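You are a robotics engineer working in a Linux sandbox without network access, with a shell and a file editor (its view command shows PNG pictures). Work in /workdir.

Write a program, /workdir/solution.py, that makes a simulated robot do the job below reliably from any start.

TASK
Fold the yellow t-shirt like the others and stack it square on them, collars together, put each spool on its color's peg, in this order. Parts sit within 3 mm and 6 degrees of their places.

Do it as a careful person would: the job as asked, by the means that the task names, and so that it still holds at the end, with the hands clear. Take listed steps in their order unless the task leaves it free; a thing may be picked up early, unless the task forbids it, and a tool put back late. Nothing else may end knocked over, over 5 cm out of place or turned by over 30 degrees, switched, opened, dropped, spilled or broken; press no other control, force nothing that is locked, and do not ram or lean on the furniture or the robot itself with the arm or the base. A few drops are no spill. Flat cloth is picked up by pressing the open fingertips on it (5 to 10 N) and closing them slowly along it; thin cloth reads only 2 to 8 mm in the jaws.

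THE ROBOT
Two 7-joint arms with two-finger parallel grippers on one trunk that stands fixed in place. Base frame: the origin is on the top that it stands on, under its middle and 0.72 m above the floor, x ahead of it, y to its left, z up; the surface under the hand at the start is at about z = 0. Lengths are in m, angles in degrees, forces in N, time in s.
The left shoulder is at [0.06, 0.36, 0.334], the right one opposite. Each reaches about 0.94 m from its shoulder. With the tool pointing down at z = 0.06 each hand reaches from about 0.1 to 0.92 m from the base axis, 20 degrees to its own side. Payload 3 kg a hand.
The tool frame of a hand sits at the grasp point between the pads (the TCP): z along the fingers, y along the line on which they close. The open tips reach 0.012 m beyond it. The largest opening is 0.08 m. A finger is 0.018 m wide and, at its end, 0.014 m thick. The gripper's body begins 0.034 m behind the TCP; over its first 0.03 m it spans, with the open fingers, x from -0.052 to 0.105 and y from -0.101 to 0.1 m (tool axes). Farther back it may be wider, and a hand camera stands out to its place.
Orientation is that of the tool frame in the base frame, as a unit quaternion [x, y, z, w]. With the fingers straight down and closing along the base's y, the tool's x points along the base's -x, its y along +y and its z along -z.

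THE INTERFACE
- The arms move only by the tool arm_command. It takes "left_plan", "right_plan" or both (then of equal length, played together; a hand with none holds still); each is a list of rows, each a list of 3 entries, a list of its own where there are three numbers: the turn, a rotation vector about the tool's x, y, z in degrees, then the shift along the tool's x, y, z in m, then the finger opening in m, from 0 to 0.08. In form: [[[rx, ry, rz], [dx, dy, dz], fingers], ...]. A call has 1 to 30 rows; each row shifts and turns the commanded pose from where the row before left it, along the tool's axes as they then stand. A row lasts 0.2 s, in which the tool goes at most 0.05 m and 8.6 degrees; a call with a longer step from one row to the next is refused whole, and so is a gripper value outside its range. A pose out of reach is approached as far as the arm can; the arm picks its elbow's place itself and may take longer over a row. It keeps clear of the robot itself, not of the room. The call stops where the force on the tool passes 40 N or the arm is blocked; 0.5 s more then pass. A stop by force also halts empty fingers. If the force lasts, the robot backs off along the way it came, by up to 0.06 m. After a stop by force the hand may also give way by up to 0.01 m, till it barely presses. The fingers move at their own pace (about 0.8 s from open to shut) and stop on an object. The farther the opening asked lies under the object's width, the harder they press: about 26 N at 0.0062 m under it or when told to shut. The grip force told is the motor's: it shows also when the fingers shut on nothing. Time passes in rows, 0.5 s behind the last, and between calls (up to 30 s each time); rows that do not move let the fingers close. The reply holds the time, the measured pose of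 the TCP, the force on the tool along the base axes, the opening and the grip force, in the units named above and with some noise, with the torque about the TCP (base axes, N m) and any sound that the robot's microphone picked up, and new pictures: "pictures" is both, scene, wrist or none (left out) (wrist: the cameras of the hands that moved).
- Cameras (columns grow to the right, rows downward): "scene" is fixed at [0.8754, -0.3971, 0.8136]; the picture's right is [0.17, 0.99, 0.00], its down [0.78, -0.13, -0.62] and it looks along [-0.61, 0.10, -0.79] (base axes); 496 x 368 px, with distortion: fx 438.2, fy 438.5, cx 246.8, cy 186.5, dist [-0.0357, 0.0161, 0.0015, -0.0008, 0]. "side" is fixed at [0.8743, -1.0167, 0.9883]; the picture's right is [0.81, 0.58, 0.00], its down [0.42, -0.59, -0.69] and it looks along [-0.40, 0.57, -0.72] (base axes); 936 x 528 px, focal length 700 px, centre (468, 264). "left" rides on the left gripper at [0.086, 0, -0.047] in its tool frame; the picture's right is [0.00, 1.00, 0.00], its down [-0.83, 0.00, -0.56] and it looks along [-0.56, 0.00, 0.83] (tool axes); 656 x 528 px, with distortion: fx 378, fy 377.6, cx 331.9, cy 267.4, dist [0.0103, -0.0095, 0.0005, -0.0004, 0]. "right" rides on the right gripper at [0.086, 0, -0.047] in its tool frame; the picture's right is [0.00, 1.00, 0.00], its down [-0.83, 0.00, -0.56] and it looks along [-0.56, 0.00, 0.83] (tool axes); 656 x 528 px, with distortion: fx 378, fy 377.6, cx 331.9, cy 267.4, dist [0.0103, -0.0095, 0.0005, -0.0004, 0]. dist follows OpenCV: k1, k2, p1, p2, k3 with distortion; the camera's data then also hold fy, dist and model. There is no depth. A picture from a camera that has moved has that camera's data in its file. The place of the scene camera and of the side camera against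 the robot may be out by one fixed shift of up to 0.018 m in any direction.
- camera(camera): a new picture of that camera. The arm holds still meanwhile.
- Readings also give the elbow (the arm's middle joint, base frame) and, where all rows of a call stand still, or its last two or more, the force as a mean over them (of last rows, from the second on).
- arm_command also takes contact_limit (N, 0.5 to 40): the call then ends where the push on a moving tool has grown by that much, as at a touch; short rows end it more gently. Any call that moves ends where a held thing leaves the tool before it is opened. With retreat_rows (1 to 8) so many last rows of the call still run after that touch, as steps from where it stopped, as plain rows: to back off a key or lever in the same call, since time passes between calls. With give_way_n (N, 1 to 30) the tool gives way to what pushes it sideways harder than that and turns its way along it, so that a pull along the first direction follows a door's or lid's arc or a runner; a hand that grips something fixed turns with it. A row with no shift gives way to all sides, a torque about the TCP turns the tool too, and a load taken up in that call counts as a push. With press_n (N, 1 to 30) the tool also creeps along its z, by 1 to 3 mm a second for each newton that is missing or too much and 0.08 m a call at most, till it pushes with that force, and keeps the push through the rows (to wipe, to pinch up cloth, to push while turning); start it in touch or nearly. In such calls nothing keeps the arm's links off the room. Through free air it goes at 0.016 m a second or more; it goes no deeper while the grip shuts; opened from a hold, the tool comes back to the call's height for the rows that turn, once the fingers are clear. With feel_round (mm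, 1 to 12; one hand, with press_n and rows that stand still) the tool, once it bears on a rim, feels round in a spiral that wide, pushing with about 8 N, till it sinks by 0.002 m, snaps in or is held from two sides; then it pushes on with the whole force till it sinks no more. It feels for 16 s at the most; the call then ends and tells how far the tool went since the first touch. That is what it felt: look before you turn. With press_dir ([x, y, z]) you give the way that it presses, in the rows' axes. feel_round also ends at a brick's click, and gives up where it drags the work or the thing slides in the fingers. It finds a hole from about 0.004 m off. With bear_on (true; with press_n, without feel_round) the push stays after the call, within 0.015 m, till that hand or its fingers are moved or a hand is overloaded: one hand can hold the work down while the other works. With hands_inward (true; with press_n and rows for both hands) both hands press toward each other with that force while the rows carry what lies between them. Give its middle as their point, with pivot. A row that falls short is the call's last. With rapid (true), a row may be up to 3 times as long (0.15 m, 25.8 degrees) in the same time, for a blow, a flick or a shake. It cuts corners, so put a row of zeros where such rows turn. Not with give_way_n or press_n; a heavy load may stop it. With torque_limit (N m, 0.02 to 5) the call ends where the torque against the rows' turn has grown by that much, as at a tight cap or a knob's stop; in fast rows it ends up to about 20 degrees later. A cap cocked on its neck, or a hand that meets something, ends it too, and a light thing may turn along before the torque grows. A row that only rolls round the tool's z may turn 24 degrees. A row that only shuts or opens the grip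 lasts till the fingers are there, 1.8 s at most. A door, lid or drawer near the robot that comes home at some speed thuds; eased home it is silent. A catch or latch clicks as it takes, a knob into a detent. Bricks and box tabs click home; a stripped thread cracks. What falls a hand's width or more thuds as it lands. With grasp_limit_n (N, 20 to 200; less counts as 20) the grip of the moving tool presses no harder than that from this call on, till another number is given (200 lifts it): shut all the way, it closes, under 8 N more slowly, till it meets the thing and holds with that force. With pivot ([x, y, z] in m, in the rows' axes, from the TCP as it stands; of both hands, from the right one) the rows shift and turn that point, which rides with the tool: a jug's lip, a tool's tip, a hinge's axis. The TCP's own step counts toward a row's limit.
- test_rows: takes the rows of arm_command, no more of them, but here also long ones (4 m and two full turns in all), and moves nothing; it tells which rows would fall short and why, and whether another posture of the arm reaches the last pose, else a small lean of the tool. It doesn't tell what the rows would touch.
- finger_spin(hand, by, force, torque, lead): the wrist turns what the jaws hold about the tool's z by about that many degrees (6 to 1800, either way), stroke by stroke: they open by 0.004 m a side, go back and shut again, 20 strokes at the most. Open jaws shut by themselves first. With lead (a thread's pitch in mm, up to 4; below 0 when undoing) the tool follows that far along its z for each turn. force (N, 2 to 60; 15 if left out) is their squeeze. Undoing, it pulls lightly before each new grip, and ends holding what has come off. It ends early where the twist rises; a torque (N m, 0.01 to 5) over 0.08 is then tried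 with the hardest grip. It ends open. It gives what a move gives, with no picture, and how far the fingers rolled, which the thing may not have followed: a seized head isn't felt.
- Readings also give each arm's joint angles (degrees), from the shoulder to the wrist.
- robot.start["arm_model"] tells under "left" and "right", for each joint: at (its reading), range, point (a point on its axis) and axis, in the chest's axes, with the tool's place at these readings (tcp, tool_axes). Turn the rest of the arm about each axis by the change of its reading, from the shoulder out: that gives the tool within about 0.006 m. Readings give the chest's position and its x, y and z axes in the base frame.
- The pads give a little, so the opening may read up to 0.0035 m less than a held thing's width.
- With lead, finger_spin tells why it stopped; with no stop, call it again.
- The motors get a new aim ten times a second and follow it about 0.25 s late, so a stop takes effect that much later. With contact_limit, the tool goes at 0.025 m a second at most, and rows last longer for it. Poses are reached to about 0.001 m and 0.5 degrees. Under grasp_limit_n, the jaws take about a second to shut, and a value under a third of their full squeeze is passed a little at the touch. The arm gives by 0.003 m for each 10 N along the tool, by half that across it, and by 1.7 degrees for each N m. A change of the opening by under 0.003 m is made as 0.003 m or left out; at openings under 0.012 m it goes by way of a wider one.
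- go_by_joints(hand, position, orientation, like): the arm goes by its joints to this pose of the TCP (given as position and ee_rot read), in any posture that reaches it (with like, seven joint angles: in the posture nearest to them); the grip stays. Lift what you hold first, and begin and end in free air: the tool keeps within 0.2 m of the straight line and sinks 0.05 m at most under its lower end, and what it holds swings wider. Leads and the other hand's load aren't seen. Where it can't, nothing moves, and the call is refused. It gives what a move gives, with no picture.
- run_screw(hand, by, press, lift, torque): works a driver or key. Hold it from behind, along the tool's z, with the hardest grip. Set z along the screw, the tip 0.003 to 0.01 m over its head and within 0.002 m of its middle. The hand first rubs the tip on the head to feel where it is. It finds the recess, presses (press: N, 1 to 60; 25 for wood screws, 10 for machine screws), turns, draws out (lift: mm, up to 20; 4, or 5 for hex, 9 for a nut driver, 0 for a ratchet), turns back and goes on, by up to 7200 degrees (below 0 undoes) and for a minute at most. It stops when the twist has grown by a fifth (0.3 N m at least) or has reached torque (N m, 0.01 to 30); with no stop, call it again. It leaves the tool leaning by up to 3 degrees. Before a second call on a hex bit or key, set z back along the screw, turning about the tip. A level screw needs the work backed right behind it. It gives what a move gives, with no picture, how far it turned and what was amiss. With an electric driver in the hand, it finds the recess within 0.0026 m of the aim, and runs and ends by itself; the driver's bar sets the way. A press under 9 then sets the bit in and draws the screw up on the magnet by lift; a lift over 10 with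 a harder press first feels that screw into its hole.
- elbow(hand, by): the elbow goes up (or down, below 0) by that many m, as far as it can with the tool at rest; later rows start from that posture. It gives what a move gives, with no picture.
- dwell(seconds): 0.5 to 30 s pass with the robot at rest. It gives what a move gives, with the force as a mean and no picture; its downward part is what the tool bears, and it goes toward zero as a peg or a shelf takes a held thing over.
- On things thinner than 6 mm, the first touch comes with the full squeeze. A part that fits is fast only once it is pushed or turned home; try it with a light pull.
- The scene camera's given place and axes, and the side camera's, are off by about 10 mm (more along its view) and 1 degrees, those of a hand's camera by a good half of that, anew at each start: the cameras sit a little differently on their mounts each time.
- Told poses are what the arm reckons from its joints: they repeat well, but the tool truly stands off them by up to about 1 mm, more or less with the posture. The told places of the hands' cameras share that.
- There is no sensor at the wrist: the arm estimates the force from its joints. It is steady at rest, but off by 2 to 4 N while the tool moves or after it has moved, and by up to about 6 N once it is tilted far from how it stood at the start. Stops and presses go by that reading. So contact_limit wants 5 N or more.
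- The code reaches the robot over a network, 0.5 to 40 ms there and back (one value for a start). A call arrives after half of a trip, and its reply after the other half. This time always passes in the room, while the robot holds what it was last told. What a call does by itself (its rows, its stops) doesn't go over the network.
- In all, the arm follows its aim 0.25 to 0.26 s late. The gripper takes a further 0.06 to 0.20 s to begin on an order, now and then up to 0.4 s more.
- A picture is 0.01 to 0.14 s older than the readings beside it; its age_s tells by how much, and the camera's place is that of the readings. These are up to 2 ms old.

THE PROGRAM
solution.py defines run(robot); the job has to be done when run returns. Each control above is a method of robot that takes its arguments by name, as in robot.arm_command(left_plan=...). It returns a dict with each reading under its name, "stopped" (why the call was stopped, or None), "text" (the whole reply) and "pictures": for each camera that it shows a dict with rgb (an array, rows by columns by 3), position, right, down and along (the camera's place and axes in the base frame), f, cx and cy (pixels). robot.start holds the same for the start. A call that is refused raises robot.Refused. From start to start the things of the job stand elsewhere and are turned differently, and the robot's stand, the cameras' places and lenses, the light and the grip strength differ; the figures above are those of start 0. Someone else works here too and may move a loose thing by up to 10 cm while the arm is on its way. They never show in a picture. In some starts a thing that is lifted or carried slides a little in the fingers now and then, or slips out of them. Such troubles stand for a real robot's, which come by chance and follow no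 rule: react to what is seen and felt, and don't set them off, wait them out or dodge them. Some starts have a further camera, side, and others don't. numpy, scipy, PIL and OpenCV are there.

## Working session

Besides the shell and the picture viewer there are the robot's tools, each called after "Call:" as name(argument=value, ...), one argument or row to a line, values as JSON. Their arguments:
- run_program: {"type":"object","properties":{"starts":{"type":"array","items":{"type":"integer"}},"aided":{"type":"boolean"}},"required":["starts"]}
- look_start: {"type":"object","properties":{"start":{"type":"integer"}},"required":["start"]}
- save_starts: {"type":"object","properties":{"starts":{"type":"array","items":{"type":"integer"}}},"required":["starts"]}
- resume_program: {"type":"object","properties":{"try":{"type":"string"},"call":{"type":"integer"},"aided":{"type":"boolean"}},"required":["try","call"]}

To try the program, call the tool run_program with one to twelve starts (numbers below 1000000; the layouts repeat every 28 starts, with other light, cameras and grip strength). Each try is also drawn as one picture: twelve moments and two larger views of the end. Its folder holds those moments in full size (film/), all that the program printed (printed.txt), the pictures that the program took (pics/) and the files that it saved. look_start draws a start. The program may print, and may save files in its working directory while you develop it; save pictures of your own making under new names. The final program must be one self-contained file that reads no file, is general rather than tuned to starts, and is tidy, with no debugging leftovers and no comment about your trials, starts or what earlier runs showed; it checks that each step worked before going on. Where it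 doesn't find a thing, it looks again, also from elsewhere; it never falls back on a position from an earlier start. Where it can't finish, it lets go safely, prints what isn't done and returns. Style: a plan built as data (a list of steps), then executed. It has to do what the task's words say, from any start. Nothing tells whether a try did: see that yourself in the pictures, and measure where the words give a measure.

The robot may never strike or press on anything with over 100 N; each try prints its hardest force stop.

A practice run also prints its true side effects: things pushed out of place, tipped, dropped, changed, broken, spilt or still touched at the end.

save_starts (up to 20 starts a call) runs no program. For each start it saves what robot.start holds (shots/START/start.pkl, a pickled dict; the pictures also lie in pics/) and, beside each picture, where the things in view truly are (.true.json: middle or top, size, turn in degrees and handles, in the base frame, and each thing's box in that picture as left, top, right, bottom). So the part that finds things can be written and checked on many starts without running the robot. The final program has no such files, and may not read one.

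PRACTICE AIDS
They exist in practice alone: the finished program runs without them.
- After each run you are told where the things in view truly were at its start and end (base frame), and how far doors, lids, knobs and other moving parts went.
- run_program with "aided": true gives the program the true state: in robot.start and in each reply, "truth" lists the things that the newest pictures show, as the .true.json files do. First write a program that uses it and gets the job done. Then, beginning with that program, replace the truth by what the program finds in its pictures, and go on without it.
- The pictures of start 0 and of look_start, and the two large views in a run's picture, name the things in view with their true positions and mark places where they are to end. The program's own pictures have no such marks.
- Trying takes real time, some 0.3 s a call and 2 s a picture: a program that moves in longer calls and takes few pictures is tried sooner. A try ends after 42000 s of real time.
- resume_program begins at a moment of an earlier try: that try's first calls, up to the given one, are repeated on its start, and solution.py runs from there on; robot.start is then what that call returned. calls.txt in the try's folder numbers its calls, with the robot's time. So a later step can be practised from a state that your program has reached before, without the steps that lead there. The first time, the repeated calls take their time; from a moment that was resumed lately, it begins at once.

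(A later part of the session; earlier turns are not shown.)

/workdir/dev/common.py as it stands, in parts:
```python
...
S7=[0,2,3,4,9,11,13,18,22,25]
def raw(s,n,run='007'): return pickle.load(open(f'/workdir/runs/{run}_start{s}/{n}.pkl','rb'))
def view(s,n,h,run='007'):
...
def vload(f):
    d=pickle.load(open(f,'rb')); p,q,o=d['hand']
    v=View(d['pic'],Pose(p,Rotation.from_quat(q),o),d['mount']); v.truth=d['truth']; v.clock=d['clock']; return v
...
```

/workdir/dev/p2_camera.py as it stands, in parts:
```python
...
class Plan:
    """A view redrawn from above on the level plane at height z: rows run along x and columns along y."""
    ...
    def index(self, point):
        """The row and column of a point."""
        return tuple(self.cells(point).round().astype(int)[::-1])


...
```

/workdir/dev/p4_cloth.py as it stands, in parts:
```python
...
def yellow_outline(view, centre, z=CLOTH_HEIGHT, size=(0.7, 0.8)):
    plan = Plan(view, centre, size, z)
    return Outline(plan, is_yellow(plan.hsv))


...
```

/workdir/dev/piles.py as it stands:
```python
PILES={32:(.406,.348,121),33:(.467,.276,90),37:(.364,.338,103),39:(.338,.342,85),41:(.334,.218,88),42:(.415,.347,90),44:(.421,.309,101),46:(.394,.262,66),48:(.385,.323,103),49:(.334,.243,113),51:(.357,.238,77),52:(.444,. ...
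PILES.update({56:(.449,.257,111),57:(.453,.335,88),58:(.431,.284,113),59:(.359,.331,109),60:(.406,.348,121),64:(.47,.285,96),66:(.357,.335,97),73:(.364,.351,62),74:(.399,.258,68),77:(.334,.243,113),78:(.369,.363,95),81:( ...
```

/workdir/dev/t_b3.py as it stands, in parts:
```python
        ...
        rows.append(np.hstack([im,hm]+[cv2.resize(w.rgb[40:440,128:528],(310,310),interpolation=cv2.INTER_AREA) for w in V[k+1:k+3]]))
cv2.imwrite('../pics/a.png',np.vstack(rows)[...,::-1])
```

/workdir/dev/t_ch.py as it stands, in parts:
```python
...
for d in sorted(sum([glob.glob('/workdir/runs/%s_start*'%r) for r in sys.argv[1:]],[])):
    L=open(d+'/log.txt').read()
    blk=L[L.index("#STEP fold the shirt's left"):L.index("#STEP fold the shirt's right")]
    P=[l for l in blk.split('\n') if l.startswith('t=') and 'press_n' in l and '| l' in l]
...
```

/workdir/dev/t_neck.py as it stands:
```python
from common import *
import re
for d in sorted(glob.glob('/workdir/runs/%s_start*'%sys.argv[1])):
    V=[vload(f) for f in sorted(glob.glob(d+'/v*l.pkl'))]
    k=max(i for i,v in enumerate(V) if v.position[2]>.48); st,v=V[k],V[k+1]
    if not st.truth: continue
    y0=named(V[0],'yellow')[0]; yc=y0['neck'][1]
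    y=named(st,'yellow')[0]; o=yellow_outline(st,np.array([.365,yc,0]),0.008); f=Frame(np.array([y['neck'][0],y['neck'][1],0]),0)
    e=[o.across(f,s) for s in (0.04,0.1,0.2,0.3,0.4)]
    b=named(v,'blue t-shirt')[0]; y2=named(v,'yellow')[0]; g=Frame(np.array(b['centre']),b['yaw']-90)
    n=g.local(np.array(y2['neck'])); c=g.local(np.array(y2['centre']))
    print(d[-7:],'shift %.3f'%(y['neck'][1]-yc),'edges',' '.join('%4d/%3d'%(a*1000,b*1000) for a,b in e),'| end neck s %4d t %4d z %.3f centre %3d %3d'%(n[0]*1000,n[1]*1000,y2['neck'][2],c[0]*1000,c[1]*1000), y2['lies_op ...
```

Call:
run_program(
  starts=[113,114,115,116,120,121,122,123,125,130,131,137],
  aided=true,
)

```text
start 113: the program ran to its end; ended at 352 s after 241 calls; force stops 0; side effects: none; picture: runs/033_start113/film.png
truly, at the start (base frame, m): yellow t-shirt middle [0.356, -0.055, 0.002], its own corners (two of the hem, then the upper outer ends) [[0.587, 0.112, 0.002], [0.588, -0.221, 0.002], [0.241, -0.307, 0.003], [0.241, 0.197, 0.003]], the middle of its top edge [0.153, -0.055, 0.002], 100% lying open; red darning spool middle [0.383, -0.364, 0.022], turned 115.0 degrees; green darning spool middle [0.455, -0.48, 0.022], turned -65.0 degrees; white darning spool middle [0.54, -0.314, 0.022], turned -90.0 degrees; blue darning spool middle [0.477, -0.255, 0.022], turned 69.0 degrees; orange darning spool middle [0.529, -0.548, 0.022], turned -21.0 degrees; purple darning spool middle [0.566, -0.41, 0.022], turned -144.0 degrees; spool peg board middle [0.28, -0.44, 0.029], turned 90.0 degrees
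truly, at the end (base frame, m): yellow t-shirt middle [0.462, 0.334, 0.054], its own corners (two of the hem, then the upper outer ends) [[0.351, 0.296, 0.05], [0.349, 0.368, 0.047], [0.421, 0.284, 0.053], [0.437, 0.384, 0.058]], the middle of its top edge [0.36, 0.344, 0.054], 26% lying open; red darning spool middle [0.247, -0.495, 0.044], turned 85.0 degrees; green darning spool middle [0.248, -0.44, 0.044], turned -95.0 degrees; white darning spool middle [0.248, -0.386, 0.044], turned -101.0 degrees; blue darning spool middle [0.313, -0.494, 0.044], turned 40.0 degrees; orange darning spool middle [0.313, -0.44, 0.044], turned -51.0 degrees; purple darning spool middle [0.313, -0.387, 0.044], turned -155.0 degrees; folded blue t-shirt middle [0.453, 0.335, 0.031], turned 88.0 degrees; folded green t-shirt middle [0.454, 0.346, 0.01], turned 85.0 degrees; spool peg board middle [0.28, -0.44, 0.029], turned 90.0 degrees

start 114: the program ran to its end; ended at 569 s after 315 calls; force stops 1, the hardest at 47 N; side effects: none; picture: runs/033_start114/film.png
truly, at the start (base frame, m): yellow t-shirt middle [0.356, -0.105, 0.002], its own corners (two of the hem, then the upper outer ends) [[0.587, 0.062, 0.002], [0.588, -0.271, 0.002], [0.241, -0.357, 0.003], [0.241, 0.147, 0.003]], the middle of its top edge [0.153, -0.105, 0.002], 100% lying open; red darning spool middle [0.378, -0.332, 0.022], turned 78.0 degrees; green darning spool middle [0.38, -0.545, 0.022], turned -74.0 degrees; white darning spool middle [0.469, -0.354, 0.022], turned 131.0 degrees; blue darning spool middle [0.448, -0.455, 0.022], turned 10.0 degrees; orange darning spool middle [0.409, -0.394, 0.022], turned -118.0 degrees; purple darning spool middle [0.421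, -0.599, 0.022], turned -20.0 degrees; spool peg board middle [0.28, -0.49, 0.029], turned 90.0 degrees
truly, at the end (base frame, m): yellow t-shirt middle [0.441, 0.288, 0.055], its own corners (two of the hem, then the upper outer ends) [[0.355, 0.213, 0.05], [0.32, 0.28, 0.045], [0.418, 0.231, 0.054], [0.4, 0.315, 0.061]], the middle of its top edge [0.349, 0.245, 0.061], 27% lying open; red darning spool middle [0.244, -0.548, 0.044], turned 47.0 degrees; green darning spool middle [0.25, -0.494, 0.044], turned -14.0 degrees; white darning spool middle [0.255, -0.441, 0.044], turned 115.0 degrees; blue darning spool middle [0.308, -0.555, 0.044], turned -20.0 degrees; orange darning spool middle [0.314, -0.501, 0.044], turned -153.0 degrees; purple darning spool middle [0.32, -0.448, 0.044], turned -32.0 degrees; folded blue t-shirt middle [0.431, 0.284, 0.031], turned 113.0 degrees; folded green t-shirt middle [0.429, 0.292, 0.01], turned 110.0 degrees; spool peg board middle [0.282, -0.498, 0.029], turned 84.0 degrees
fold the shirt's left side in, attempt 1: stopped in row 2 (left hand): the force on the tool passed its limit at 47 N (the readings are from after the stop); the commanded pose is now the measured one
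put the green spool on its peg, attempt 1: stopped in row 3 (right hand): the held thing left the tool; the commanded pose is now the measured one

start 115: the program ran to its end; ended at 426 s after 272 calls; force stops 0; side effects: none; picture: runs/033_start115/film.png
truly, at the start (base frame, m): yellow t-shirt middle [0.356, -0.055, 0.002], its own corners (two of the hem, then the upper outer ends) [[0.587, 0.112, 0.002], [0.588, -0.221, 0.002], [0.241, -0.307, 0.003], [0.241, 0.197, 0.003]], the middle of its top edge [0.153, -0.055, 0.002], 100% lying open; red darning spool middle [0.47, -0.419, 0.022], turned 114.0 degrees; green darning spool middle [0.554, -0.365, 0.022], turned 23.0 degrees; white darning spool middle [0.39, -0.553, 0.022], turned -169.0 degrees; blue darning spool middle [0.414, -0.479, 0.022], turned -99.0 degrees; orange darning spool middle [0.431, -0.349, 0.022], turned -119.0 degrees; purple darning spool middle [0.58, -0.475, 0.022], turned 50.0 degrees; spool peg board middle [0.28, -0.44, 0.029], turned 90.0 degrees
truly, at the end (base frame, m): yellow t-shirt middle [0.363, 0.331, 0.054], its own corners (two of the hem, then the upper outer ends) [[0.282, 0.258, 0.047], [0.237, 0.319, 0.048], [0.341, 0.271, 0.052], [0.306, 0.372, 0.056]], the middle of its top edge [0.275, 0.273, 0.06], 26% lying open; red darning spool middle [0.246, -0.49, 0.044], turned 93.0 degrees; green darning spool middle [0.245, -0.436, 0.044], turned 4.0 degrees; white darning spool middle [0.244, -0.383, 0.044], turned 172.0 degrees; blue darning spool middle [0.311, -0.49, 0.044], turned -119.0 degrees; orange darning spool middle [0.31, -0.437, 0.044], turned -141.0 degrees; purple darning spool middle [0.311, -0.382, 0.044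], turned 31.0 degrees; folded blue t-shirt middle [0.359, 0.331, 0.031], turned 109.0 degrees; folded green t-shirt middle [0.357, 0.337, 0.01], turned 107.0 degrees; spool peg board middle [0.278, -0.437, 0.029], turned 90.0 degrees
put the green spool on its peg, attempt 1: the spool no longer stands where it did

start 116: the program ran to its end; ended at 421 s after 278 calls; force stops 0; side effects: none; picture: runs/033_start116/film.png
truly, at the start (base frame, m): yellow t-shirt middle [0.356, -0.055, 0.002], its own corners (two of the hem, then the upper outer ends) [[0.587, 0.112, 0.002], [0.588, -0.221, 0.002], [0.241, -0.307, 0.003], [0.241, 0.197, 0.003]], the middle of its top edge [0.153, -0.055, 0.002], 100% lying open; red darning spool middle [0.297, -0.572, 0.022], turned -10.0 degrees; green darning spool middle [0.414, -0.278, 0.022], turned -115.0 degrees; white darning spool middle [0.458, -0.509, 0.022], turned -118.0 degrees; blue darning spool middle [0.414, -0.39, 0.022], turned -59.0 degrees; orange darning spool middle [0.388, -0.496, 0.022], turned -176.0 degrees; purple darning spool middle [0.583, -0.278, 0.022], turned -47.0 degrees; spool peg board middle [0.28, -0.44, 0.029], turned 90.0 degrees
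truly, at the end (base frame, m): yellow t-shirt middle [0.423, 0.349, 0.053], its own corners (two of the hem, then the upper outer ends) [[0.369, 0.24, 0.054], [0.302, 0.308, 0.05], [0.407, 0.296, 0.049], [0.375, 0.318, 0.053]], the middle of its top edge [0.342, 0.291, 0.059], 29% lying open; red darning spool middle [0.244, -0.497, 0.044], turned -25.0 degrees; green darning spool middle [0.241, -0.443, 0.044], turned -136.0 degrees; white darning spool middle [0.237, -0.389, 0.044], turned -144.0 degrees; blue darning spool middle [0.309, -0.494, 0.044], turned -80.0 degrees; orange darning spool middle [0.307, -0.44, 0.044], turned 163.0 degrees; purple darning spool middle [0.304, -0.386, 0.044], turned -66.0 degrees; folded blue t-shirt middle [0.406, 0.348, 0.031], turned 121.0 degrees; folded green t-shirt middle [0.403, 0.36, 0.01], turned 118.0 degrees; spool peg board middle [0.273, -0.442, 0.029], turned 93.0 degrees
have the shirt square on the pile, attempt 1: the folded shirt is not square on the pile
put the green spool on its peg, attempt 1: the spool no longer stands where it did
Not done: have the shirt square on the pile

start 120: the program ran to its end; ended at 385 s after 242 calls; force stops 1, the hardest at 48 N; side effects: none; picture: runs/033_start120/film.png
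truly, at the start (base frame, m): yellow t-shirt middle [0.356, -0.055, 0.002], its own corners (two of the hem, then the upper outer ends) [[0.587, 0.112, 0.002], [0.588, -0.221, 0.002], [0.241, -0.307, 0.003], [0.241, 0.197, 0.003]], the middle of its top edge [0.153, -0.055, 0.002], 100% lying open; red darning spool middle [0.563, -0.355, 0.022], turned -3.0 degrees; green darning spool middle [0.479, -0.426, 0.022], turned 96.0 degrees; white darning spool middle [0.377, -0.51, 0.022], turned -76.0 degrees; blue darning spool middle [0.43, -0.557, 0.022], turned -84.0 degrees; orange darning spool middle [0.394, -0.35, 0.022], turned 27.0 degrees; purple darning spool middle [0.435, -0.262, 0.022], turned 29.0 degrees; spool peg board middle [0.28, -0.44, 0.029], turned 90.0 degrees
truly, at the end (base frame, m): yellow t-shirt middle [0.475, 0.289, 0.054], its own corners (two of the hem, then the upper outer ends) [[0.371, 0.247, 0.049], [0.369, 0.311, 0.057], [0.431, 0.248, 0.055], [0.435, 0.321, 0.056]], the middle of its top edge [0.374, 0.286, 0.056], 26% lying open; red darning spool middle [0.247, -0.495, 0.044], turned -33.0 degrees; green darning spool middle [0.245, -0.441, 0.044], turned 70.0 degrees; white darning spool middle [0.243, -0.387, 0.044], turned -105.0 degrees; blue darning spool middle [0.311, -0.492, 0.044], turned -112.0 degrees; orange darning spool middle [0.31, -0.438, 0.044], turned -3.0 degrees; purple darning spool middle [0.308, -0.384, 0.044], turned 16.0 degrees; folded blue t-shirt middle [0.47, 0.285, 0.031], turned 96.0 degrees; folded green t-shirt middle [0.468, 0.289, 0.01], turned 94.0 degrees; spool peg board middle [0.277, -0.439, 0.029], turned 92.0 degrees

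start 121: the program ran to its end; ended at 442 s after 326 calls; force stops 0; side effects: none; picture: runs/033_start121/film.png
truly, at the start (base frame, m): yellow t-shirt middle [0.356, -0.055, 0.002], its own corners (two of the hem, then the upper outer ends) [[0.587, 0.112, 0.002], [0.588, -0.221, 0.002], [0.241, -0.307, 0.003], [0.241, 0.197, 0.003]], the middle of its top edge [0.153, -0.055, 0.002], 100% lying open; red darning spool middle [0.532, -0.457, 0.022], turned 122.0 degrees; green darning spool middle [0.439, -0.272, 0.022], turned 99.0 degrees; white darning spool middle [0.406, -0.59, 0.022], turned 104.0 degrees; blue darning spool middle [0.431, -0.38, 0.022], turned 109.0 degrees; orange darning spool middle [0.428, -0.437, 0.022], turned 84.0 degrees; purple darning spool middle [0.552, -0.337, 0.022], turned -178.0 degrees; spool peg board middle [0.28, -0.44, 0.029], turned 90.0 degrees
truly, at the end (base frame, m): yellow t-shirt middle [0.364, 0.34, 0.053], its own corners (two of the hem, then the upper outer ends) [[0.277, 0.265, 0.05], [0.245, 0.35, 0.05], [0.323, 0.3, 0.049], [0.307, 0.314, 0.051]], the middle of its top edge [0.254, 0.344, 0.051], 29% lying open; red darning spool middle [0.246, -0.495, 0.044], turned 91.0 degrees; green darning spool middle [0.247, -0.441, 0.044], turned 69.0 degrees; white darning spool middle [0.246, -0.387, 0.044], turned 102.0 degrees; blue darning spool middle [0.313, -0.495, 0.044], turned 80.0 degrees; orange darning spool middle [0.312, -0.442, 0.044], turned 85.0 degrees; purple darning spool middle [0.312, -0.387, 0.044], turned 171.0 degrees; folded blue t-shirt middle [0.364, 0.338, 0.031], turned 103.0 degrees; folded green t-shirt middle [0.362, 0.34, 0.01], turned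 100.0 degrees; spool peg board middle [0.279, -0.441, 0.029], turned 90.0 degrees
have the shirt square on the pile, attempt 1: the folded shirt is not square on the pile
put the white spool on its peg, attempt 1: the spool no longer stands where it did
put the orange spool on its peg, attempt 1: stopped in row 3 (right hand): the held thing left the tool; the commanded pose is now the measured one
put the orange spool on its peg, attempt 2: stopped in row 3 (right hand): the held thing left the tool; the commanded pose is now the measured one
Not done: have the shirt square on the pile

start 122: the program ran to its end; ended at 365 s after 247 calls; force stops 0; side effects: none; picture: runs/033_start122/film.png
truly, at the start (base frame, m): yellow t-shirt middle [0.356, -0.055, 0.002], its own corners (two of the hem, then the upper outer ends) [[0.587, 0.112, 0.002], [0.588, -0.221, 0.002], [0.241, -0.307, 0.003], [0.241, 0.197, 0.003]], the middle of its top edge [0.153, -0.055, 0.002], 100% lying open; red darning spool middle [0.448, -0.442, 0.022], turned -24.0 degrees; green darning spool middle [0.548, -0.3, 0.022], turned 120.0 degrees; white darning spool middle [0.405, -0.566, 0.022], turned -76.0 degrees; blue darning spool middle [0.542, -0.496, 0.022], turned 80.0 degrees; orange darning spool middle [0.431, -0.345, 0.022], turned -178.0 degrees; purple darning spool middle [0.574, -0.422, 0.022], turned -70.0 degrees; spool peg board middle [0.28, -0.44, 0.029], turned 90.0 degrees
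truly, at the end (base frame, m): yellow t-shirt middle [0.359, 0.333, 0.053], its own corners (two of the hem, then the upper outer ends) [[0.257, 0.279, 0.052], [0.233, 0.347, 0.048], [0.332, 0.275, 0.051], [0.325, 0.382, 0.055]], the middle of its top edge [0.257, 0.308, 0.054], 26% lying open; red darning spool middle [0.251, -0.491, 0.044], turned -47.0 degrees; green darning spool middle [0.25, -0.436, 0.044], turned 99.0 degrees; white darning spool middle [0.249, -0.382, 0.044], turned -94.0 degrees; blue darning spool middle [0.317, -0.489, 0.044], turned 61.0 degrees; orange darning spool middle [0.316, -0.436, 0.044], turned 162.0 degrees; purple darning spool middle [0.315, -0.381, 0.044], turned -89.0 degrees; folded blue t-shirt middle [0.357, 0.335, 0.031], turned 97.0 degrees; folded green t-shirt middle [0.355, 0.339, 0.01], turned 95.0 degrees; spool peg board middle [0.283, -0.436, 0.029], turned 91.0 degrees

start 123: the program ran to its end; ended at 365 s after 246 calls; force stops 0; side effects: none; picture: runs/033_start123/film.png
truly, at the start (base frame, m): yellow t-shirt middle [0.356, -0.055, 0.002], its own corners (two of the hem, then the upper outer ends) [[0.587, 0.112, 0.002], [0.588, -0.221, 0.002], [0.241, -0.307, 0.003], [0.241, 0.197, 0.003]], the middle of its top edge [0.153, -0.055, 0.002], 100% lying open; red darning spool middle [0.533, -0.512, 0.022], turned 157.0 degrees; green darning spool middle [0.453, -0.437, 0.022], turned -174.0 degrees; white darning spool middle [0.396, -0.436, 0.022], turned -58.0 degrees; blue darning spool middle [0.542, -0.345, 0.022], turned -69.0 degrees; orange darning spool middle [0.506, -0.435, 0.022], turned 170.0 degrees; purple darning spool middle [0.348, -0.568,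 0.022], turned 56.0 degrees; spool peg board middle [0.28, -0.44, 0.029], turned 90.0 degrees
truly, at the end (base frame, m): yellow t-shirt middle [0.34, 0.341, 0.054], its own corners (two of the hem, then the upper outer ends) [[0.234, 0.325, 0.049], [0.231, 0.366, 0.052], [0.295, 0.3, 0.055], [0.314, 0.396, 0.055]], the middle of its top edge [0.233, 0.343, 0.055], 26% lying open; red darning spool middle [0.249, -0.494, 0.044], turned 127.0 degrees; green darning spool middle [0.247, -0.441, 0.044], turned 168.0 degrees; white darning spool middle [0.247, -0.386, 0.044], turned -46.0 degrees; blue darning spool middle [0.315, -0.491, 0.044], turned -99.0 degrees; orange darning spool middle [0.314, -0.437, 0.044], turned 141.0 degrees; purple darning spool middle [0.312, -0.384, 0.044], turned 46.0 degrees; folded blue t-shirt middle [0.338, 0.342, 0.031], turned 85.0 degrees; folded green t-shirt middle [0.34, 0.355, 0.01], turned 82.0 degrees; spool peg board middle [0.281, -0.439, 0.029], turned 92.0 degrees

start 125: the program ran to its end; ended at 531 s after 329 calls; force stops 0; side effects: none; picture: runs/033_start125/film.png
truly, at the start (base frame, m): yellow t-shirt middle [0.356, -0.155, 0.002], its own corners (two of the hem, then the upper outer ends) [[0.587, 0.012, 0.002], [0.588, -0.321, 0.002], [0.241, -0.407, 0.003], [0.241, 0.097, 0.003]], the middle of its top edge [0.153, -0.155, 0.002], 100% lying open; red darning spool middle [0.498, -0.409, 0.022], turned 47.0 degrees; green darning spool middle [0.382, -0.528, 0.022], turned 101.0 degrees; white darning spool middle [0.49, -0.603, 0.022], turned -109.0 degrees; blue darning spool middle [0.436, -0.626, 0.022], turned 173.0 degrees; orange darning spool middle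 [0.563, -0.408, 0.022], turned -101.0 degrees; purple darning spool middle [0.361, -0.408, 0.022], turned 109.0 degrees; spool peg board middle [0.28, -0.54, 0.029], turned 90.0 degrees
truly, at the end (base frame, m): 
put the red spool on its peg, attempt 1: stopped in row 3 (right hand): the held thing left the tool; the commanded pose is now the measured one
put the red spool on its peg, attempt 2: stopped in row 4 (right hand): the held thing left the tool; the commanded pose is now the measured one

start 130: the program ran to its end; ended at 339 s after 240 calls; force stops 0; side effects: none; picture: runs/033_start130/film.png
truly, at the start (base frame, m): yellow t-shirt middle [0.356, -0.155, 0.002], its own corners (two of the hem, then the upper outer ends) [[0.587, 0.012, 0.002], [0.588, -0.321, 0.002], [0.241, -0.407, 0.003], [0.241, 0.097, 0.003]], the middle of its top edge [0.153, -0.155, 0.002], 100% lying open; red darning spool middle [0.542, -0.532, 0.022], turned -177.0 degrees; green darning spool middle [0.523, -0.593, 0.022], turned -128.0 degrees; white darning spool middle [0.417, -0.57, 0.022], turned 19.0 degrees; blue darning spool middle [0.548, -0.38, 0.022], turned 132.0 degrees; orange darning spool middle [0.381, -0.348, 0.022], turned -30.0 degrees; purple darning spool middle [0.366, -0.682, 0.022], turned 154.0 degrees; spool peg board middle [0.28, -0.54, 0.029], turned 90.0 degrees; folded blue t-shirt middle [0.399, 0.258, 0.031], turned 68.0 degrees
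truly, at the end (base frame, m): yellow t-shirt middle [0.408, 0.259, 0.054], its own corners (two of the hem, then the upper outer ends) [[0.289, 0.27, 0.053], [0.311, 0.336, 0.048], [0.351, 0.233, 0.051], [0.401, 0.315, 0.056]], the middle of its top edge [0.315, 0.299, 0.056], 28% lying open; red darning spool middle [0.248, -0.594, 0.044], turned 154.0 degrees; green darning spool middle [0.248, -0.54, 0.044], turned -158.0 degrees; white darning spool middle [0.247, -0.485, 0.044], turned 10.0 degrees; blue darning spool middle [0.314, -0.593, 0.044], turned 103.0 degrees; orange darning spool middle [0.314, -0.539, 0.044], turned -59.0 degrees; purple darning spool middle [0.313, -0.485, 0.044], turned 144.0 degrees; folded blue t-shirt middle [0.399, 0.258, 0.031], turned 68.0 degrees; folded green t-shirt middle [0.405, 0.261, 0.01], turned 66.0 degrees; spool peg board middle [0.28, -0.539, 0.029], turned 90.0 degrees

start 131: the program ran to its end; ended at 435 s after 269 calls; force stops 0; side effects: none; picture: runs/033_start131/film.png
truly, at the start (base frame, m): yellow t-shirt middle [0.356, -0.155, 0.002], its own corners (two of the hem, then the upper outer ends) [[0.587, 0.012, 0.002], [0.588, -0.321, 0.002], [0.241, -0.407, 0.003], [0.241, 0.097, 0.003]], the middle of its top edge [0.153, -0.155, 0.002], 100% lying open; red darning spool middle [0.331, -0.409, 0.022], turned -88.0 degrees; green darning spool middle [0.568, -0.431, 0.022], turned 126.0 degrees; white darning spool middle [0.561, -0.567, 0.022], turned 157.0 degrees; blue darning spool middle [0.524, -0.365, 0.022], turned 41.0 degrees; orange darning spool middle [0.439, -0.435, 0.022], turned 88.0 degrees; purple darning spool middle [0.405, -0.585, 0.022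], turned -52.0 degrees; spool peg board middle [0.28, -0.54, 0.029], turned 90.0 degrees; folded blue t-shirt middle [0.36, 0.234, 0.031], turned 88.0 degrees
truly, at the end (base frame, m): yellow t-shirt middle [0.362, 0.232, 0.054], its own corners (two of the hem, then the upper outer ends) [[0.25, 0.189, 0.056], [0.252, 0.298, 0.042], [0.327, 0.172, 0.051], [0.319, 0.269, 0.06]], the middle of its top edge [0.256, 0.236, 0.052], 26% lying open; red darning spool middle [0.244, -0.594, 0.044], turned -124.0 degrees; green darning spool middle [0.245, -0.54, 0.044], turned 94.0 degrees; white darning spool middle [0.246, -0.486, 0.044], turned 145.0 degrees; blue darning spool middle [0.31, -0.596, 0.044], turned 9.0 degrees; orange darning spool middle [0.31, -0.541, 0.044], turned 116.0 degrees; purple darning spool middle [0.311, -0.488, 0.044], turned -61.0 degrees; folded blue t-shirt middle [0.36, 0.234, 0.031], turned 88.0 degrees; spool peg board middle [0.278, -0.541, 0.029], turned 89.0 degrees; folded green t-shirt middle [0.362, 0.245, 0.01], turned 86.0 degrees
put the orange spool on its peg, attempt 1: the spool no longer stands where it did

start 137: the program ran to its end; ended at 407 s after 253 calls; force stops 0; side effects: none; picture: runs/033_start137/film.png
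truly, at the start (base frame, m): yellow t-shirt middle [0.356, -0.155, 0.002], its own corners (two of the hem, then the upper outer ends) [[0.587, 0.012, 0.002], [0.588, -0.321, 0.002], [0.241, -0.407, 0.003], [0.241, 0.097, 0.003]], the middle of its top edge [0.153, -0.155, 0.002], 100% lying open; red darning spool middle [0.493, -0.413, 0.022], turned -175.0 degrees; green darning spool middle [0.435, -0.465, 0.022], turned 112.0 degrees; white darning spool middle [0.35, -0.663, 0.022], turned 63.0 degrees; blue darning spool middle [0.575, -0.431, 0.022], turned -61.0 degrees; orange darning spool middle [0.354, -0.418, 0.022], turned 75.0 degrees; purple darning spool middle [0.48, -0.632, 0.022], turned -77.0 degrees; spool peg board middle [0.28, -0.54, 0.029], turned 90.0 degrees; folded blue t-shirt middle [0.371, 0.242, 0.031], turned 79.0 degrees; folded green t-shirt middle [0.375, 0.254, 0.01], turned 77.0 degrees
truly, at the end (base frame, m): yellow t-shirt middle [0.38, 0.238, 0.054], its own corners (two of the hem, then the upper outer ends) [[0.26, 0.223, 0.058], [0.281, 0.289, 0.049], [0.33, 0.2, 0.051], [0.363, 0.272, 0.062]], the middle of its top edge [0.278, 0.25, 0.059], 27% lying open; red darning spool middle [0.248, -0.589, 0.044], turned -168.0 degrees; green darning spool middle [0.249, -0.536, 0.044], turned 90.0 degrees; white darning spool middle [0.25, -0.482, 0.044], turned 41.0 degrees; blue darning spool middle [0.313, -0.592, 0.044], turned -85.0 degrees; orange darning spool middle [0.315, -0.538, 0.044], turned 26.0 degrees; purple darning spool middle [0.316, -0.484, 0.044], turned -96.0 degrees; folded blue t-shirt middle [0.371, 0.242, 0.031], turned 79.0 degrees; folded green t-shirt middle [0.375, 0.254, 0.01], turned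 77.0 degrees; spool peg board middle [0.282, -0.537, 0.029], turned 88.0 degrees
fold the shirt's right side in, attempt 1: a pose is out of reach
```

```bash
cd /workdir; cd dev; python t_pk2.py 033; python t_neck.py 033
```

```text
113 s 0.001 -0.007 t 0.002 0.007 w [0.193, 0.184, 0.17] ['89', '83', '89', '83', '86', '83', '86', '83', '86', '83']
114 s 0.007 -0.004 t 0.001 0.010 w [0.197, 0.189, 0.174] ['88', '82', '88', '80', '84', '80', '84', '80', '82', '80']
115 s -0.004 -0.011 t -0.012 -0.007 w [0.186, 0.171, 0.163] ['81', '88', '81', '87', '81', '85', '78', '83', '75', '81']
116 s 0.005 0.002 t -0.023 -0.002 w [0.19, 0.201, 0.173] ['77', '77', '77', '77', '77', '77', '77', '77', '77', '77']
120 s -0.000 -0.005 t 0.001 0.011 w [0.197, 0.192, 0.171] ['74', '80', '74', '80', '74', '80', '74', '80', '72', '78']
121 s -0.007 -0.008 t -0.009 0.020 w [0.218, 0.2, 0.18] ['85', '75', '83', '74', '83', '74', '82', '72', '80', '72']
122 s -0.005 -0.013 t -0.003 -0.002 w [0.187, 0.179, 0.168] ['83', '79', '83', '79', '83', '79', '79', '76', '79', '76']
123 s -0.005 -0.009 t -0.001 -0.000 w [0.188, 0.183, 0.17] ['77', '79', '77', '79', '75', '78', '75', '75', '74', '75']
125 s 0.005 -0.004 t 0.006 0.010 w [0.191, 0.187, 0.171] ['87', '80', '87', '80', '84', '80', '84', '76', '80', '76']
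130 s 0.003 -0.007 t 0.009 0.016 w [0.194, 0.186, 0.17] ['92', '83', '92', '78', '90', '78', '90', '78', '85', '78']
131 s -0.007 -0.011 t -0.005 -0.001 w [0.187, 0.18, 0.168] ['82', '71', '82', '68', '82', '68', '82', '68', '82', '68']
137 s 0.004 -0.002 t -0.006 0.005 w [0.197, 0.195, 0.179] ['81', '88', '79', '88', '79', '86', '79', '84', '79', '84']
tart113 shift 0.044 edges  -82/ 92  -86/ 95  -86/ 95  -86/ 94  -83/ 92 | end neck s  -93 t    5 z 0.054 centre   9   0 0.26
tart114 shift 0.045 edges  -81/ 98  -82/100  -83/100  -83/100  -79/ 99 | end neck s  -90 t   -3 z 0.061 centre  10   0 0.27
tart115 shift 0.053 edges  -69/ 94  -71/ 96  -73/ 97  -79/ 95  -82/ 91 | end neck s  -98 t  -27 z 0.060 centre   3  -1 0.26
tart116 shift 0.048 edges  -99/ 88  -92/ 91  -92/ 93  -88/ 93  -82/ 93 | end neck s  -84 t  -15 z 0.059 centre  15  -7 0.29
tart120 shift 0.043 edges  -84/ 98  -87/ 98  -89/ 96  -91/ 92  -91/ 86 | end neck s  -95 t   11 z 0.056 centre   5   3 0.26
tart121 shift 0.055 edges  -89/ 88  -91/ 89  -99/ 89 -101/ 87  -95/ 83 | end neck s -105 t   30 z 0.051 centre   0   1 0.29
tart122 shift 0.048 edges  -71/ 93  -75/ 94  -84/ 93  -89/ 91  -91/ 89 | end neck s -102 t  -14 z 0.054 centre   1  -2 0.26
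tart123 shift 0.046 edges  -80/ 93  -83/ 95  -86/ 94  -85/ 94  -79/ 92 | end neck s -104 t   -8 z 0.055 centre   2   0 0.26
tart125 shift 0.050 edges  -78/ 93  -82/ 94  -86/ 95  -90/ 94  -93/ 92 | end neck s  -90 t    4 z 0.060 centre  11   4 0.27
tart130 shift 0.047 edges  -78/ 93  -79/ 95  -83/ 96  -87/ 94  -87/ 90 | end neck s  -93 t    6 z 0.056 centre   7   4 0.28
tart131 shift 0.050 edges  -82/ 87  -84/ 89  -88/ 89  -89/ 89  -85/ 88 | end neck s -104 t   -1 z 0.052 centre   2  -1 0.26
tart137 shift 0.045 edges  -78/ 99  -85/102  -86/102  -85/100  -80/ 97 | end neck s  -92 t   -9 z 0.059 centre   9  -2 0.27
```

View /workdir/pics/a.png

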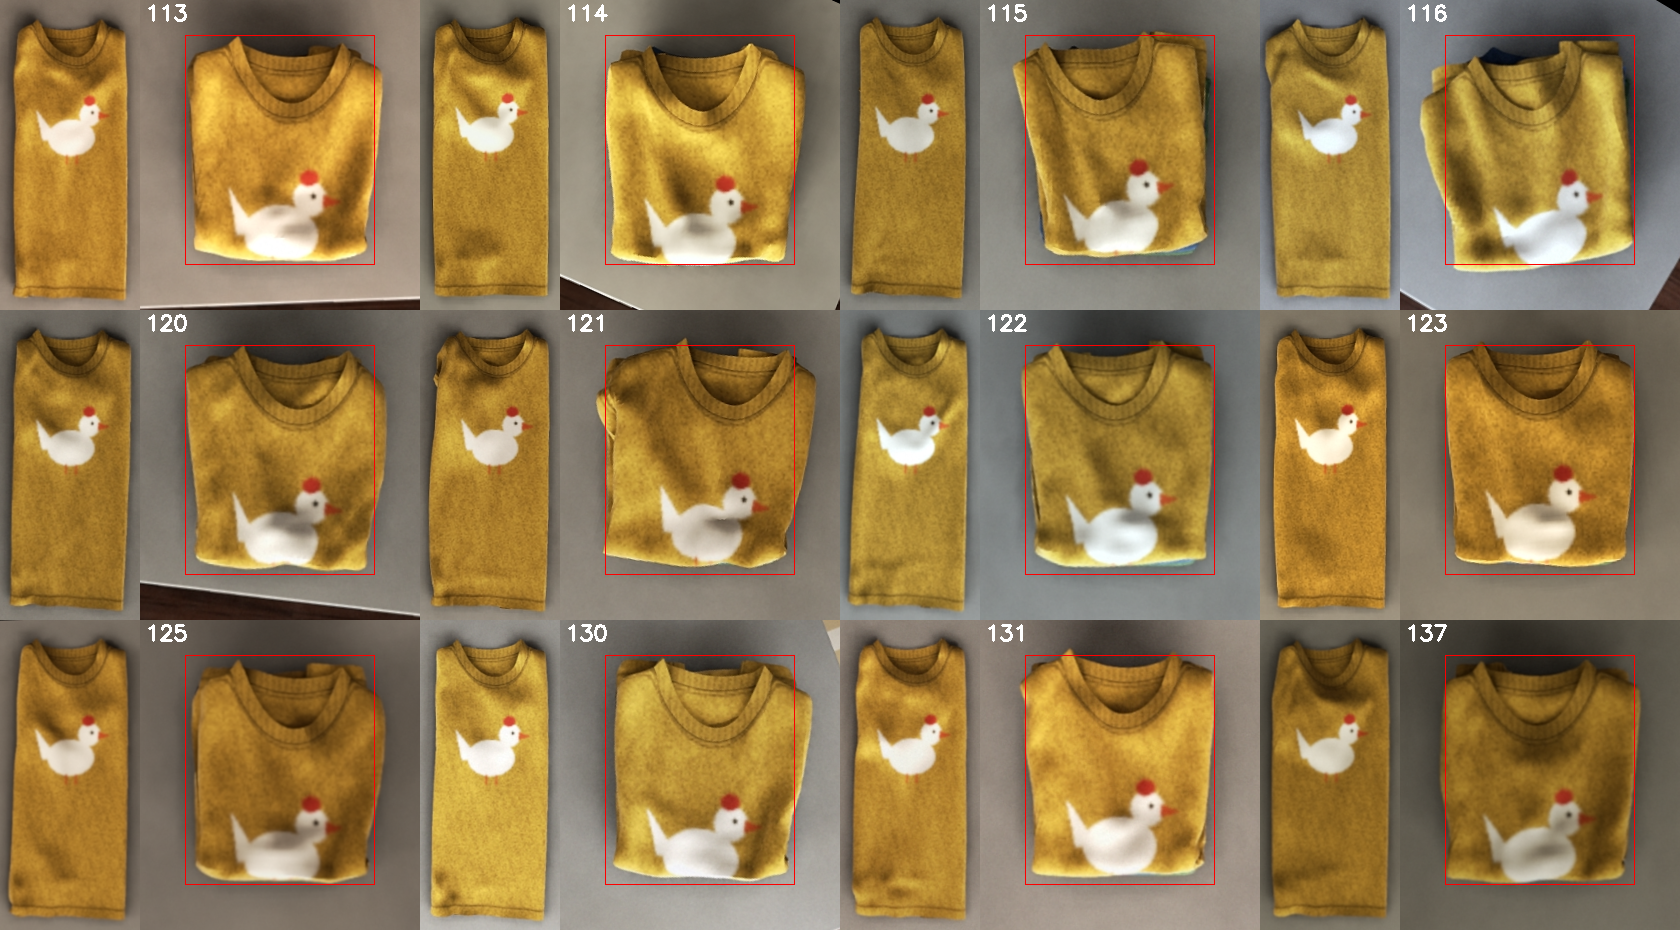

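```bash
cd /workdir/dev; cat > t_f2.py <<'E'
# t_f2.py RUN starts: view after fold 1, strip; fold-2 log
from common import *
import re
run=sys.argv[1]; S=list(map(int,sys.argv[2:])); ims=[]
for s in S:
    d=f'/workdir/runs/{run}_start{s}'; V=[vload(f) for f in sorted(glob.glob(d+'/v*l.pkl'))]
    H=[v for v in V if v.position[2]>.48]
    c=yellow_outline(H[0],np.array([.365,-.08,0])).centre
    L=open(d+'/log.txt').read()
    n1=int(re.findall(r' v(\d+) ',L[:L.index("#STEP fold the shirt's right")])[-1])
    a=vload(d+'/v%03dl.pkl'%n1)
    im=np.hstack([Plan(a,[.27,c[1]-.07],(.28,.40),.004,.0008).rgb,Plan(H[-1],[.27,c[1]+.045],(.28,.26),.004,.0008).rgb])
    cv2.putText(im,str(s),(5,20),0,.7,(255,255,255),2); ims.append(im)
while len(ims)%2: ims.append(0*ims[0])
cv2.imwrite('../pics/a.png',np.vstack([np.hstack(ims[i:i+2]) for i in range(0,len(ims),2)])[...,::-1])
E
python t_f2.py 033 116 121 115 113 131 123; cd ..; for s in 116 121 115 113; do echo == $s; awk '/#STEP fold the shirt.s right/,/#STEP measure the pile again/' runs/033_start$s/log.txt | grep "^t=" | sed 's/q=[-0-9,]*//g; s/stopped in row.*| l/STOP | l/' | cut -c1-210 | head -12; done
```

```text
== 116
t=108.6 v17 {} None | l [0.2132 0.0149 0.089 ] F=[-0.7  0.4 -0.5] gap=0.0419 g=0  r [0.5543 0.0168 0.089 ] F=[ 0.4 -1.1  0.7] gap=0.0416 g=0 
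t=109.5 v17 {} None | l [0.2138 0.0176 0.0187] F=[0.  0.8 0.3] gap=0.0419 g=0  r [0.5551 0.0165 0.0199] F=[ 0.5 -0.9  0.5] gap=0.0416 g=0 
t=111.1 v17 {'press_n': 7.0} None | l [0.214  0.017  0.0164] F=[-0.9  1.   7. ] gap=0.0419 g=0  r [0.5559 0.0153 0.0147] F=[-0.9 -2.7  7.3] gap=0.0419 g=0 
t=112.6 v17 {'press_n': 7.0} None | l [0.2139 0.0028 0.0172] F=[-2.4  1.7  8.4] gap=0.0122 g=2  r [0.5558 0.0019 0.0153] F=[0.5 2.1 6.2] gap=0.0128 g=3 
t=114.8 v17 {} None | l [0.2139 0.0023 0.0177] F=[ 0.3 -0.7  4.3] gap=0.0051 g=28  r [5.557e-01 4.000e-04 1.650e-02] F=[-0.4 -0.2  3.8] gap=0.0029 g=29 
t=118.5 v17 {} None | l [0.2143 0.0841 0.1573] F=[-0.4  0.   1.2] gap=0.0048 g=28  r [0.5536 0.084  0.1587] F=[ 0.8 -0.4 -0.5] gap=0.0029 g=28 
t=123.2 v19 {} None | l [ 0.2127 -0.0679  0.0519] F=[-1.7  0.8 -0.6] gap=0.0048 g=28  r [ 0.5571 -0.0666  0.0508] F=[-0.6 -0.4  0.2] gap=0.0029 g=28 
t=125.3 v19 {} None | l [ 0.2131 -0.1024  0.1323] F=[-1.3  0.3  1.4] gap=0.0298 g=0  r [ 0.5576 -0.1023  0.1302] F=[ 0.7 -0.5 -0.7] gap=0.0298 g=0 
t=128.0 v19 {} None | r [ 0.4697 -0.5     0.3011] F=[ 1.   0.4 -0.6] gap=0.0800 g=0 
t=130.5 v19 {} None | l [ 0.4229 -0.0544  0.4505] F=[-1.  -0.3 -0.6] gap=0.0800 g=0 
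== 121
t=104.2 v17 {} None | l [0.2116 0.0218 0.0886] F=[ 1.   0.2 -1.6] gap=0.0419 g=0  r [0.5544 0.016  0.0901] F=[-0.8 -0.1  0.7] gap=0.0419 g=0 
t=105.9 v17 {} None | l [0.2115 0.0218 0.0184] F=[ 0.9 -0.2  1.2] gap=0.0418 g=0  r [0.5544 0.0169 0.0187] F=[ 0.4 -1.   1.3] gap=0.0419 g=0 
t=107.4 v17 {'press_n': 7.0} None | l [0.2111 0.0214 0.0168] F=[0.8 0.6 6.8] gap=0.0418 g=0  r [0.5549 0.017  0.0151] F=[-0.1 -0.3  6.3] gap=0.0419 g=0 
t=109.5 v17 {'press_n': 7.0} None | l [0.212  0.0064 0.0178] F=[0.2 1.4 7.4] gap=0.0117 g=0  r [0.5557 0.0035 0.0157] F=[-0.6  2.6  7.5] gap=0.0114 g=0 
t=115.6 v17 {} None | l [0.2108 0.0063 0.0189] F=[2.1 0.1 1.9] gap=0.0045 g=26  r [0.5544 0.0017 0.0164] F=[0.  1.  2.5] gap=0.0042 g=8 
t=118.5 v17 {} None | l [0.2124 0.0835 0.1576] F=[ 0.8  0.1 -1.7] gap=0.0045 g=27  r [0.5558 0.0829 0.1577] F=[ 0.   0.5 -1.6] gap=0.0038 g=8 
t=123.7 v19 {} None | l [ 0.2099 -0.0632  0.0513] F=[ 0.4  1.  -0.1] gap=0.0043 g=27  r [ 0.5578 -0.0633  0.0508] F=[0.5 0.1 0. ] gap=0.0038 g=8 
t=126.6 v19 {} None | l [ 0.2095 -0.0981  0.1314] F=[ 0.  -0.6 -0.6] gap=0.0302 g=0  r [ 0.5577 -0.0986  0.1311] F=[ 0.6 -0.2  0. ] gap=0.0299 g=0 
t=129.1 v19 {} None | r [ 0.4709 -0.5015  0.2982] F=[ 0.6  0.5 -1. ] gap=0.0798 g=0 
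t=131.4 v19 {} None | l [ 0.4217 -0.0534  0.4512] F=[-1.2 -1.2 -1. ] gap=0.0800 g=0 
== 115
t=102.3 v18 {} None | l [0.211  0.0107 0.0893] F=[-0.3 -0.1  0.2] gap=0.0416 g=0  r [0.5535 0.0112 0.0885] F=[-0.1  1.1  0.3] gap=0.0420 g=0 
t=103.4 v18 {} None | l [0.2116 0.0099 0.0192] F=[-0.7  0.   0.9] gap=0.0416 g=0  r [0.5543 0.0118 0.0195] F=[-0.8  1.2  0.3] gap=0.0420 g=0 
t=104.9 v18 {'press_n': 7.0} None | l [0.211  0.0096 0.016 ] F=[0.3 0.9 8.2] gap=0.0415 g=0  r [0.5544 0.0118 0.0151] F=[-0.6  1.4  6. ] gap=0.0421 g=0 
t=106.4 v18 {'press_n': 7.0} None | l [ 0.2112 -0.0054  0.0168] F=[-0.8  2.2  7.8] gap=0.0112 g=1  r [ 0.5543 -0.0013  0.0157] F=[0.2 4.6 5.6] gap=0.0109 g=2 
t=112.5 v18 {} None | l [ 0.2109 -0.0057  0.0176] F=[-0.4 -0.5  5.5] gap=0.0042 g=39  r [ 0.5536 -0.0029  0.0163] F=[0.8 2.6 2.7] gap=0.0042 g=10 
t=115.5 v18 {} None | l [0.2107 0.0832 0.1485] F=[-0.8 -0.1  0.4] gap=0.0040 g=39  r [0.5543 0.0814 0.1559] F=[-0.1  0.6 -0.3] gap=0.0042 g=9 
t=120.0 v20 {} None | l [ 0.2112 -0.0486  0.0514] F=[-1.7  0.7  1.6] gap=0.0040 g=39  r [ 0.5562 -0.055   0.0523] F=[-0.2  0.2  0.7] gap=0.0042 g=9 
t=122.1 v20 {} None | l [ 0.2119 -0.0841  0.1315] F=[ 0.4 -0.2 -1.2] gap=0.0300 g=0  r [ 0.556  -0.0904  0.1317] F=[0.1 0.5 0.1] gap=0.0302 g=0 
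t=125.0 v20 {} None | r [ 0.4707 -0.4999  0.2999] F=[ 0.4  1.4 -0.2] gap=0.0800 g=0 
t=128.1 v20 {} None | l [ 0.4206 -0.0535  0.4519] F=[-0.2 -0.8  1.6] gap=0.0800 g=0 
== 113
t=104.2 v17 {} None | l [0.2113 0.0227 0.089 ] F=[0.2 0.2 1.6] gap=0.0419 g=0  r [0.5539 0.0139 0.09  ] F=[0.8 1.2 1.3] gap=0.0419 g=0 
t=105.1 v17 {} None | l [0.211 0.021 0.018] F=[-0.7  1.7  2.9] gap=0.0419 g=0  r [0.5539 0.0144 0.0187] F=[0.2 4.2 2.3] gap=0.0419 g=0 
t=106.6 v17 {'press_n': 7.0} None | l [0.2106 0.0214 0.0163] F=[-0.1  0.9  6.4] gap=0.0419 g=0  r [0.5541 0.0144 0.0147] F=[-0.7  2.   5.5] gap=0.0422 g=1 
t=108.3 v17 {'press_n': 7.0} None | l [0.2105 0.0063 0.0169] F=[1.6 2.7 6.5] gap=0.0116 g=1  r [ 5.546e-01 -4.000e-04  1.580e-02] F=[1.2 1.9 7.4] gap=0.0125 g=0 
t=114.8 v17 {} None | l [0.2103 0.0061 0.0187] F=[1.  0.4 2.7] gap=0.0040 g=10  r [ 0.5544 -0.001   0.0163] F=[-0.4  2.9  3.5] gap=0.0040 g=10 
t=118.4 v17 {} None | l [0.2118 0.0819 0.1567] F=[1.8 1.9 2.7] gap=0.0040 g=11  r [0.5534 0.0831 0.1562] F=[0.  2.1 0.2] gap=0.0040 g=10 
t=123.0 v19 {} None | l [ 0.2111 -0.0663  0.0514] F=[0.5 1.3 0.8] gap=0.0040 g=10  r [ 0.5572 -0.0702  0.051 ] F=[-1.6  1.4  1.2] gap=0.0040 g=10 
t=125.1 v19 {} None | l [ 0.2109 -0.1008  0.1326] F=[ 0.  -0.2  1.4] gap=0.0300 g=0  r [ 0.5574 -0.1057  0.131 ] F=[1.4 1.  0.8] gap=0.0300 g=0 
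t=127.6 v19 {} None | r [ 0.4687 -0.4995  0.3018] F=[ 0.2  0.7 -0.9] gap=0.0799 g=0 
t=130.1 v19 {} None | l [ 0.4216 -0.0554  0.4508] F=[ 1.5  1.2 -0.3] gap=0.0799 g=0 
```

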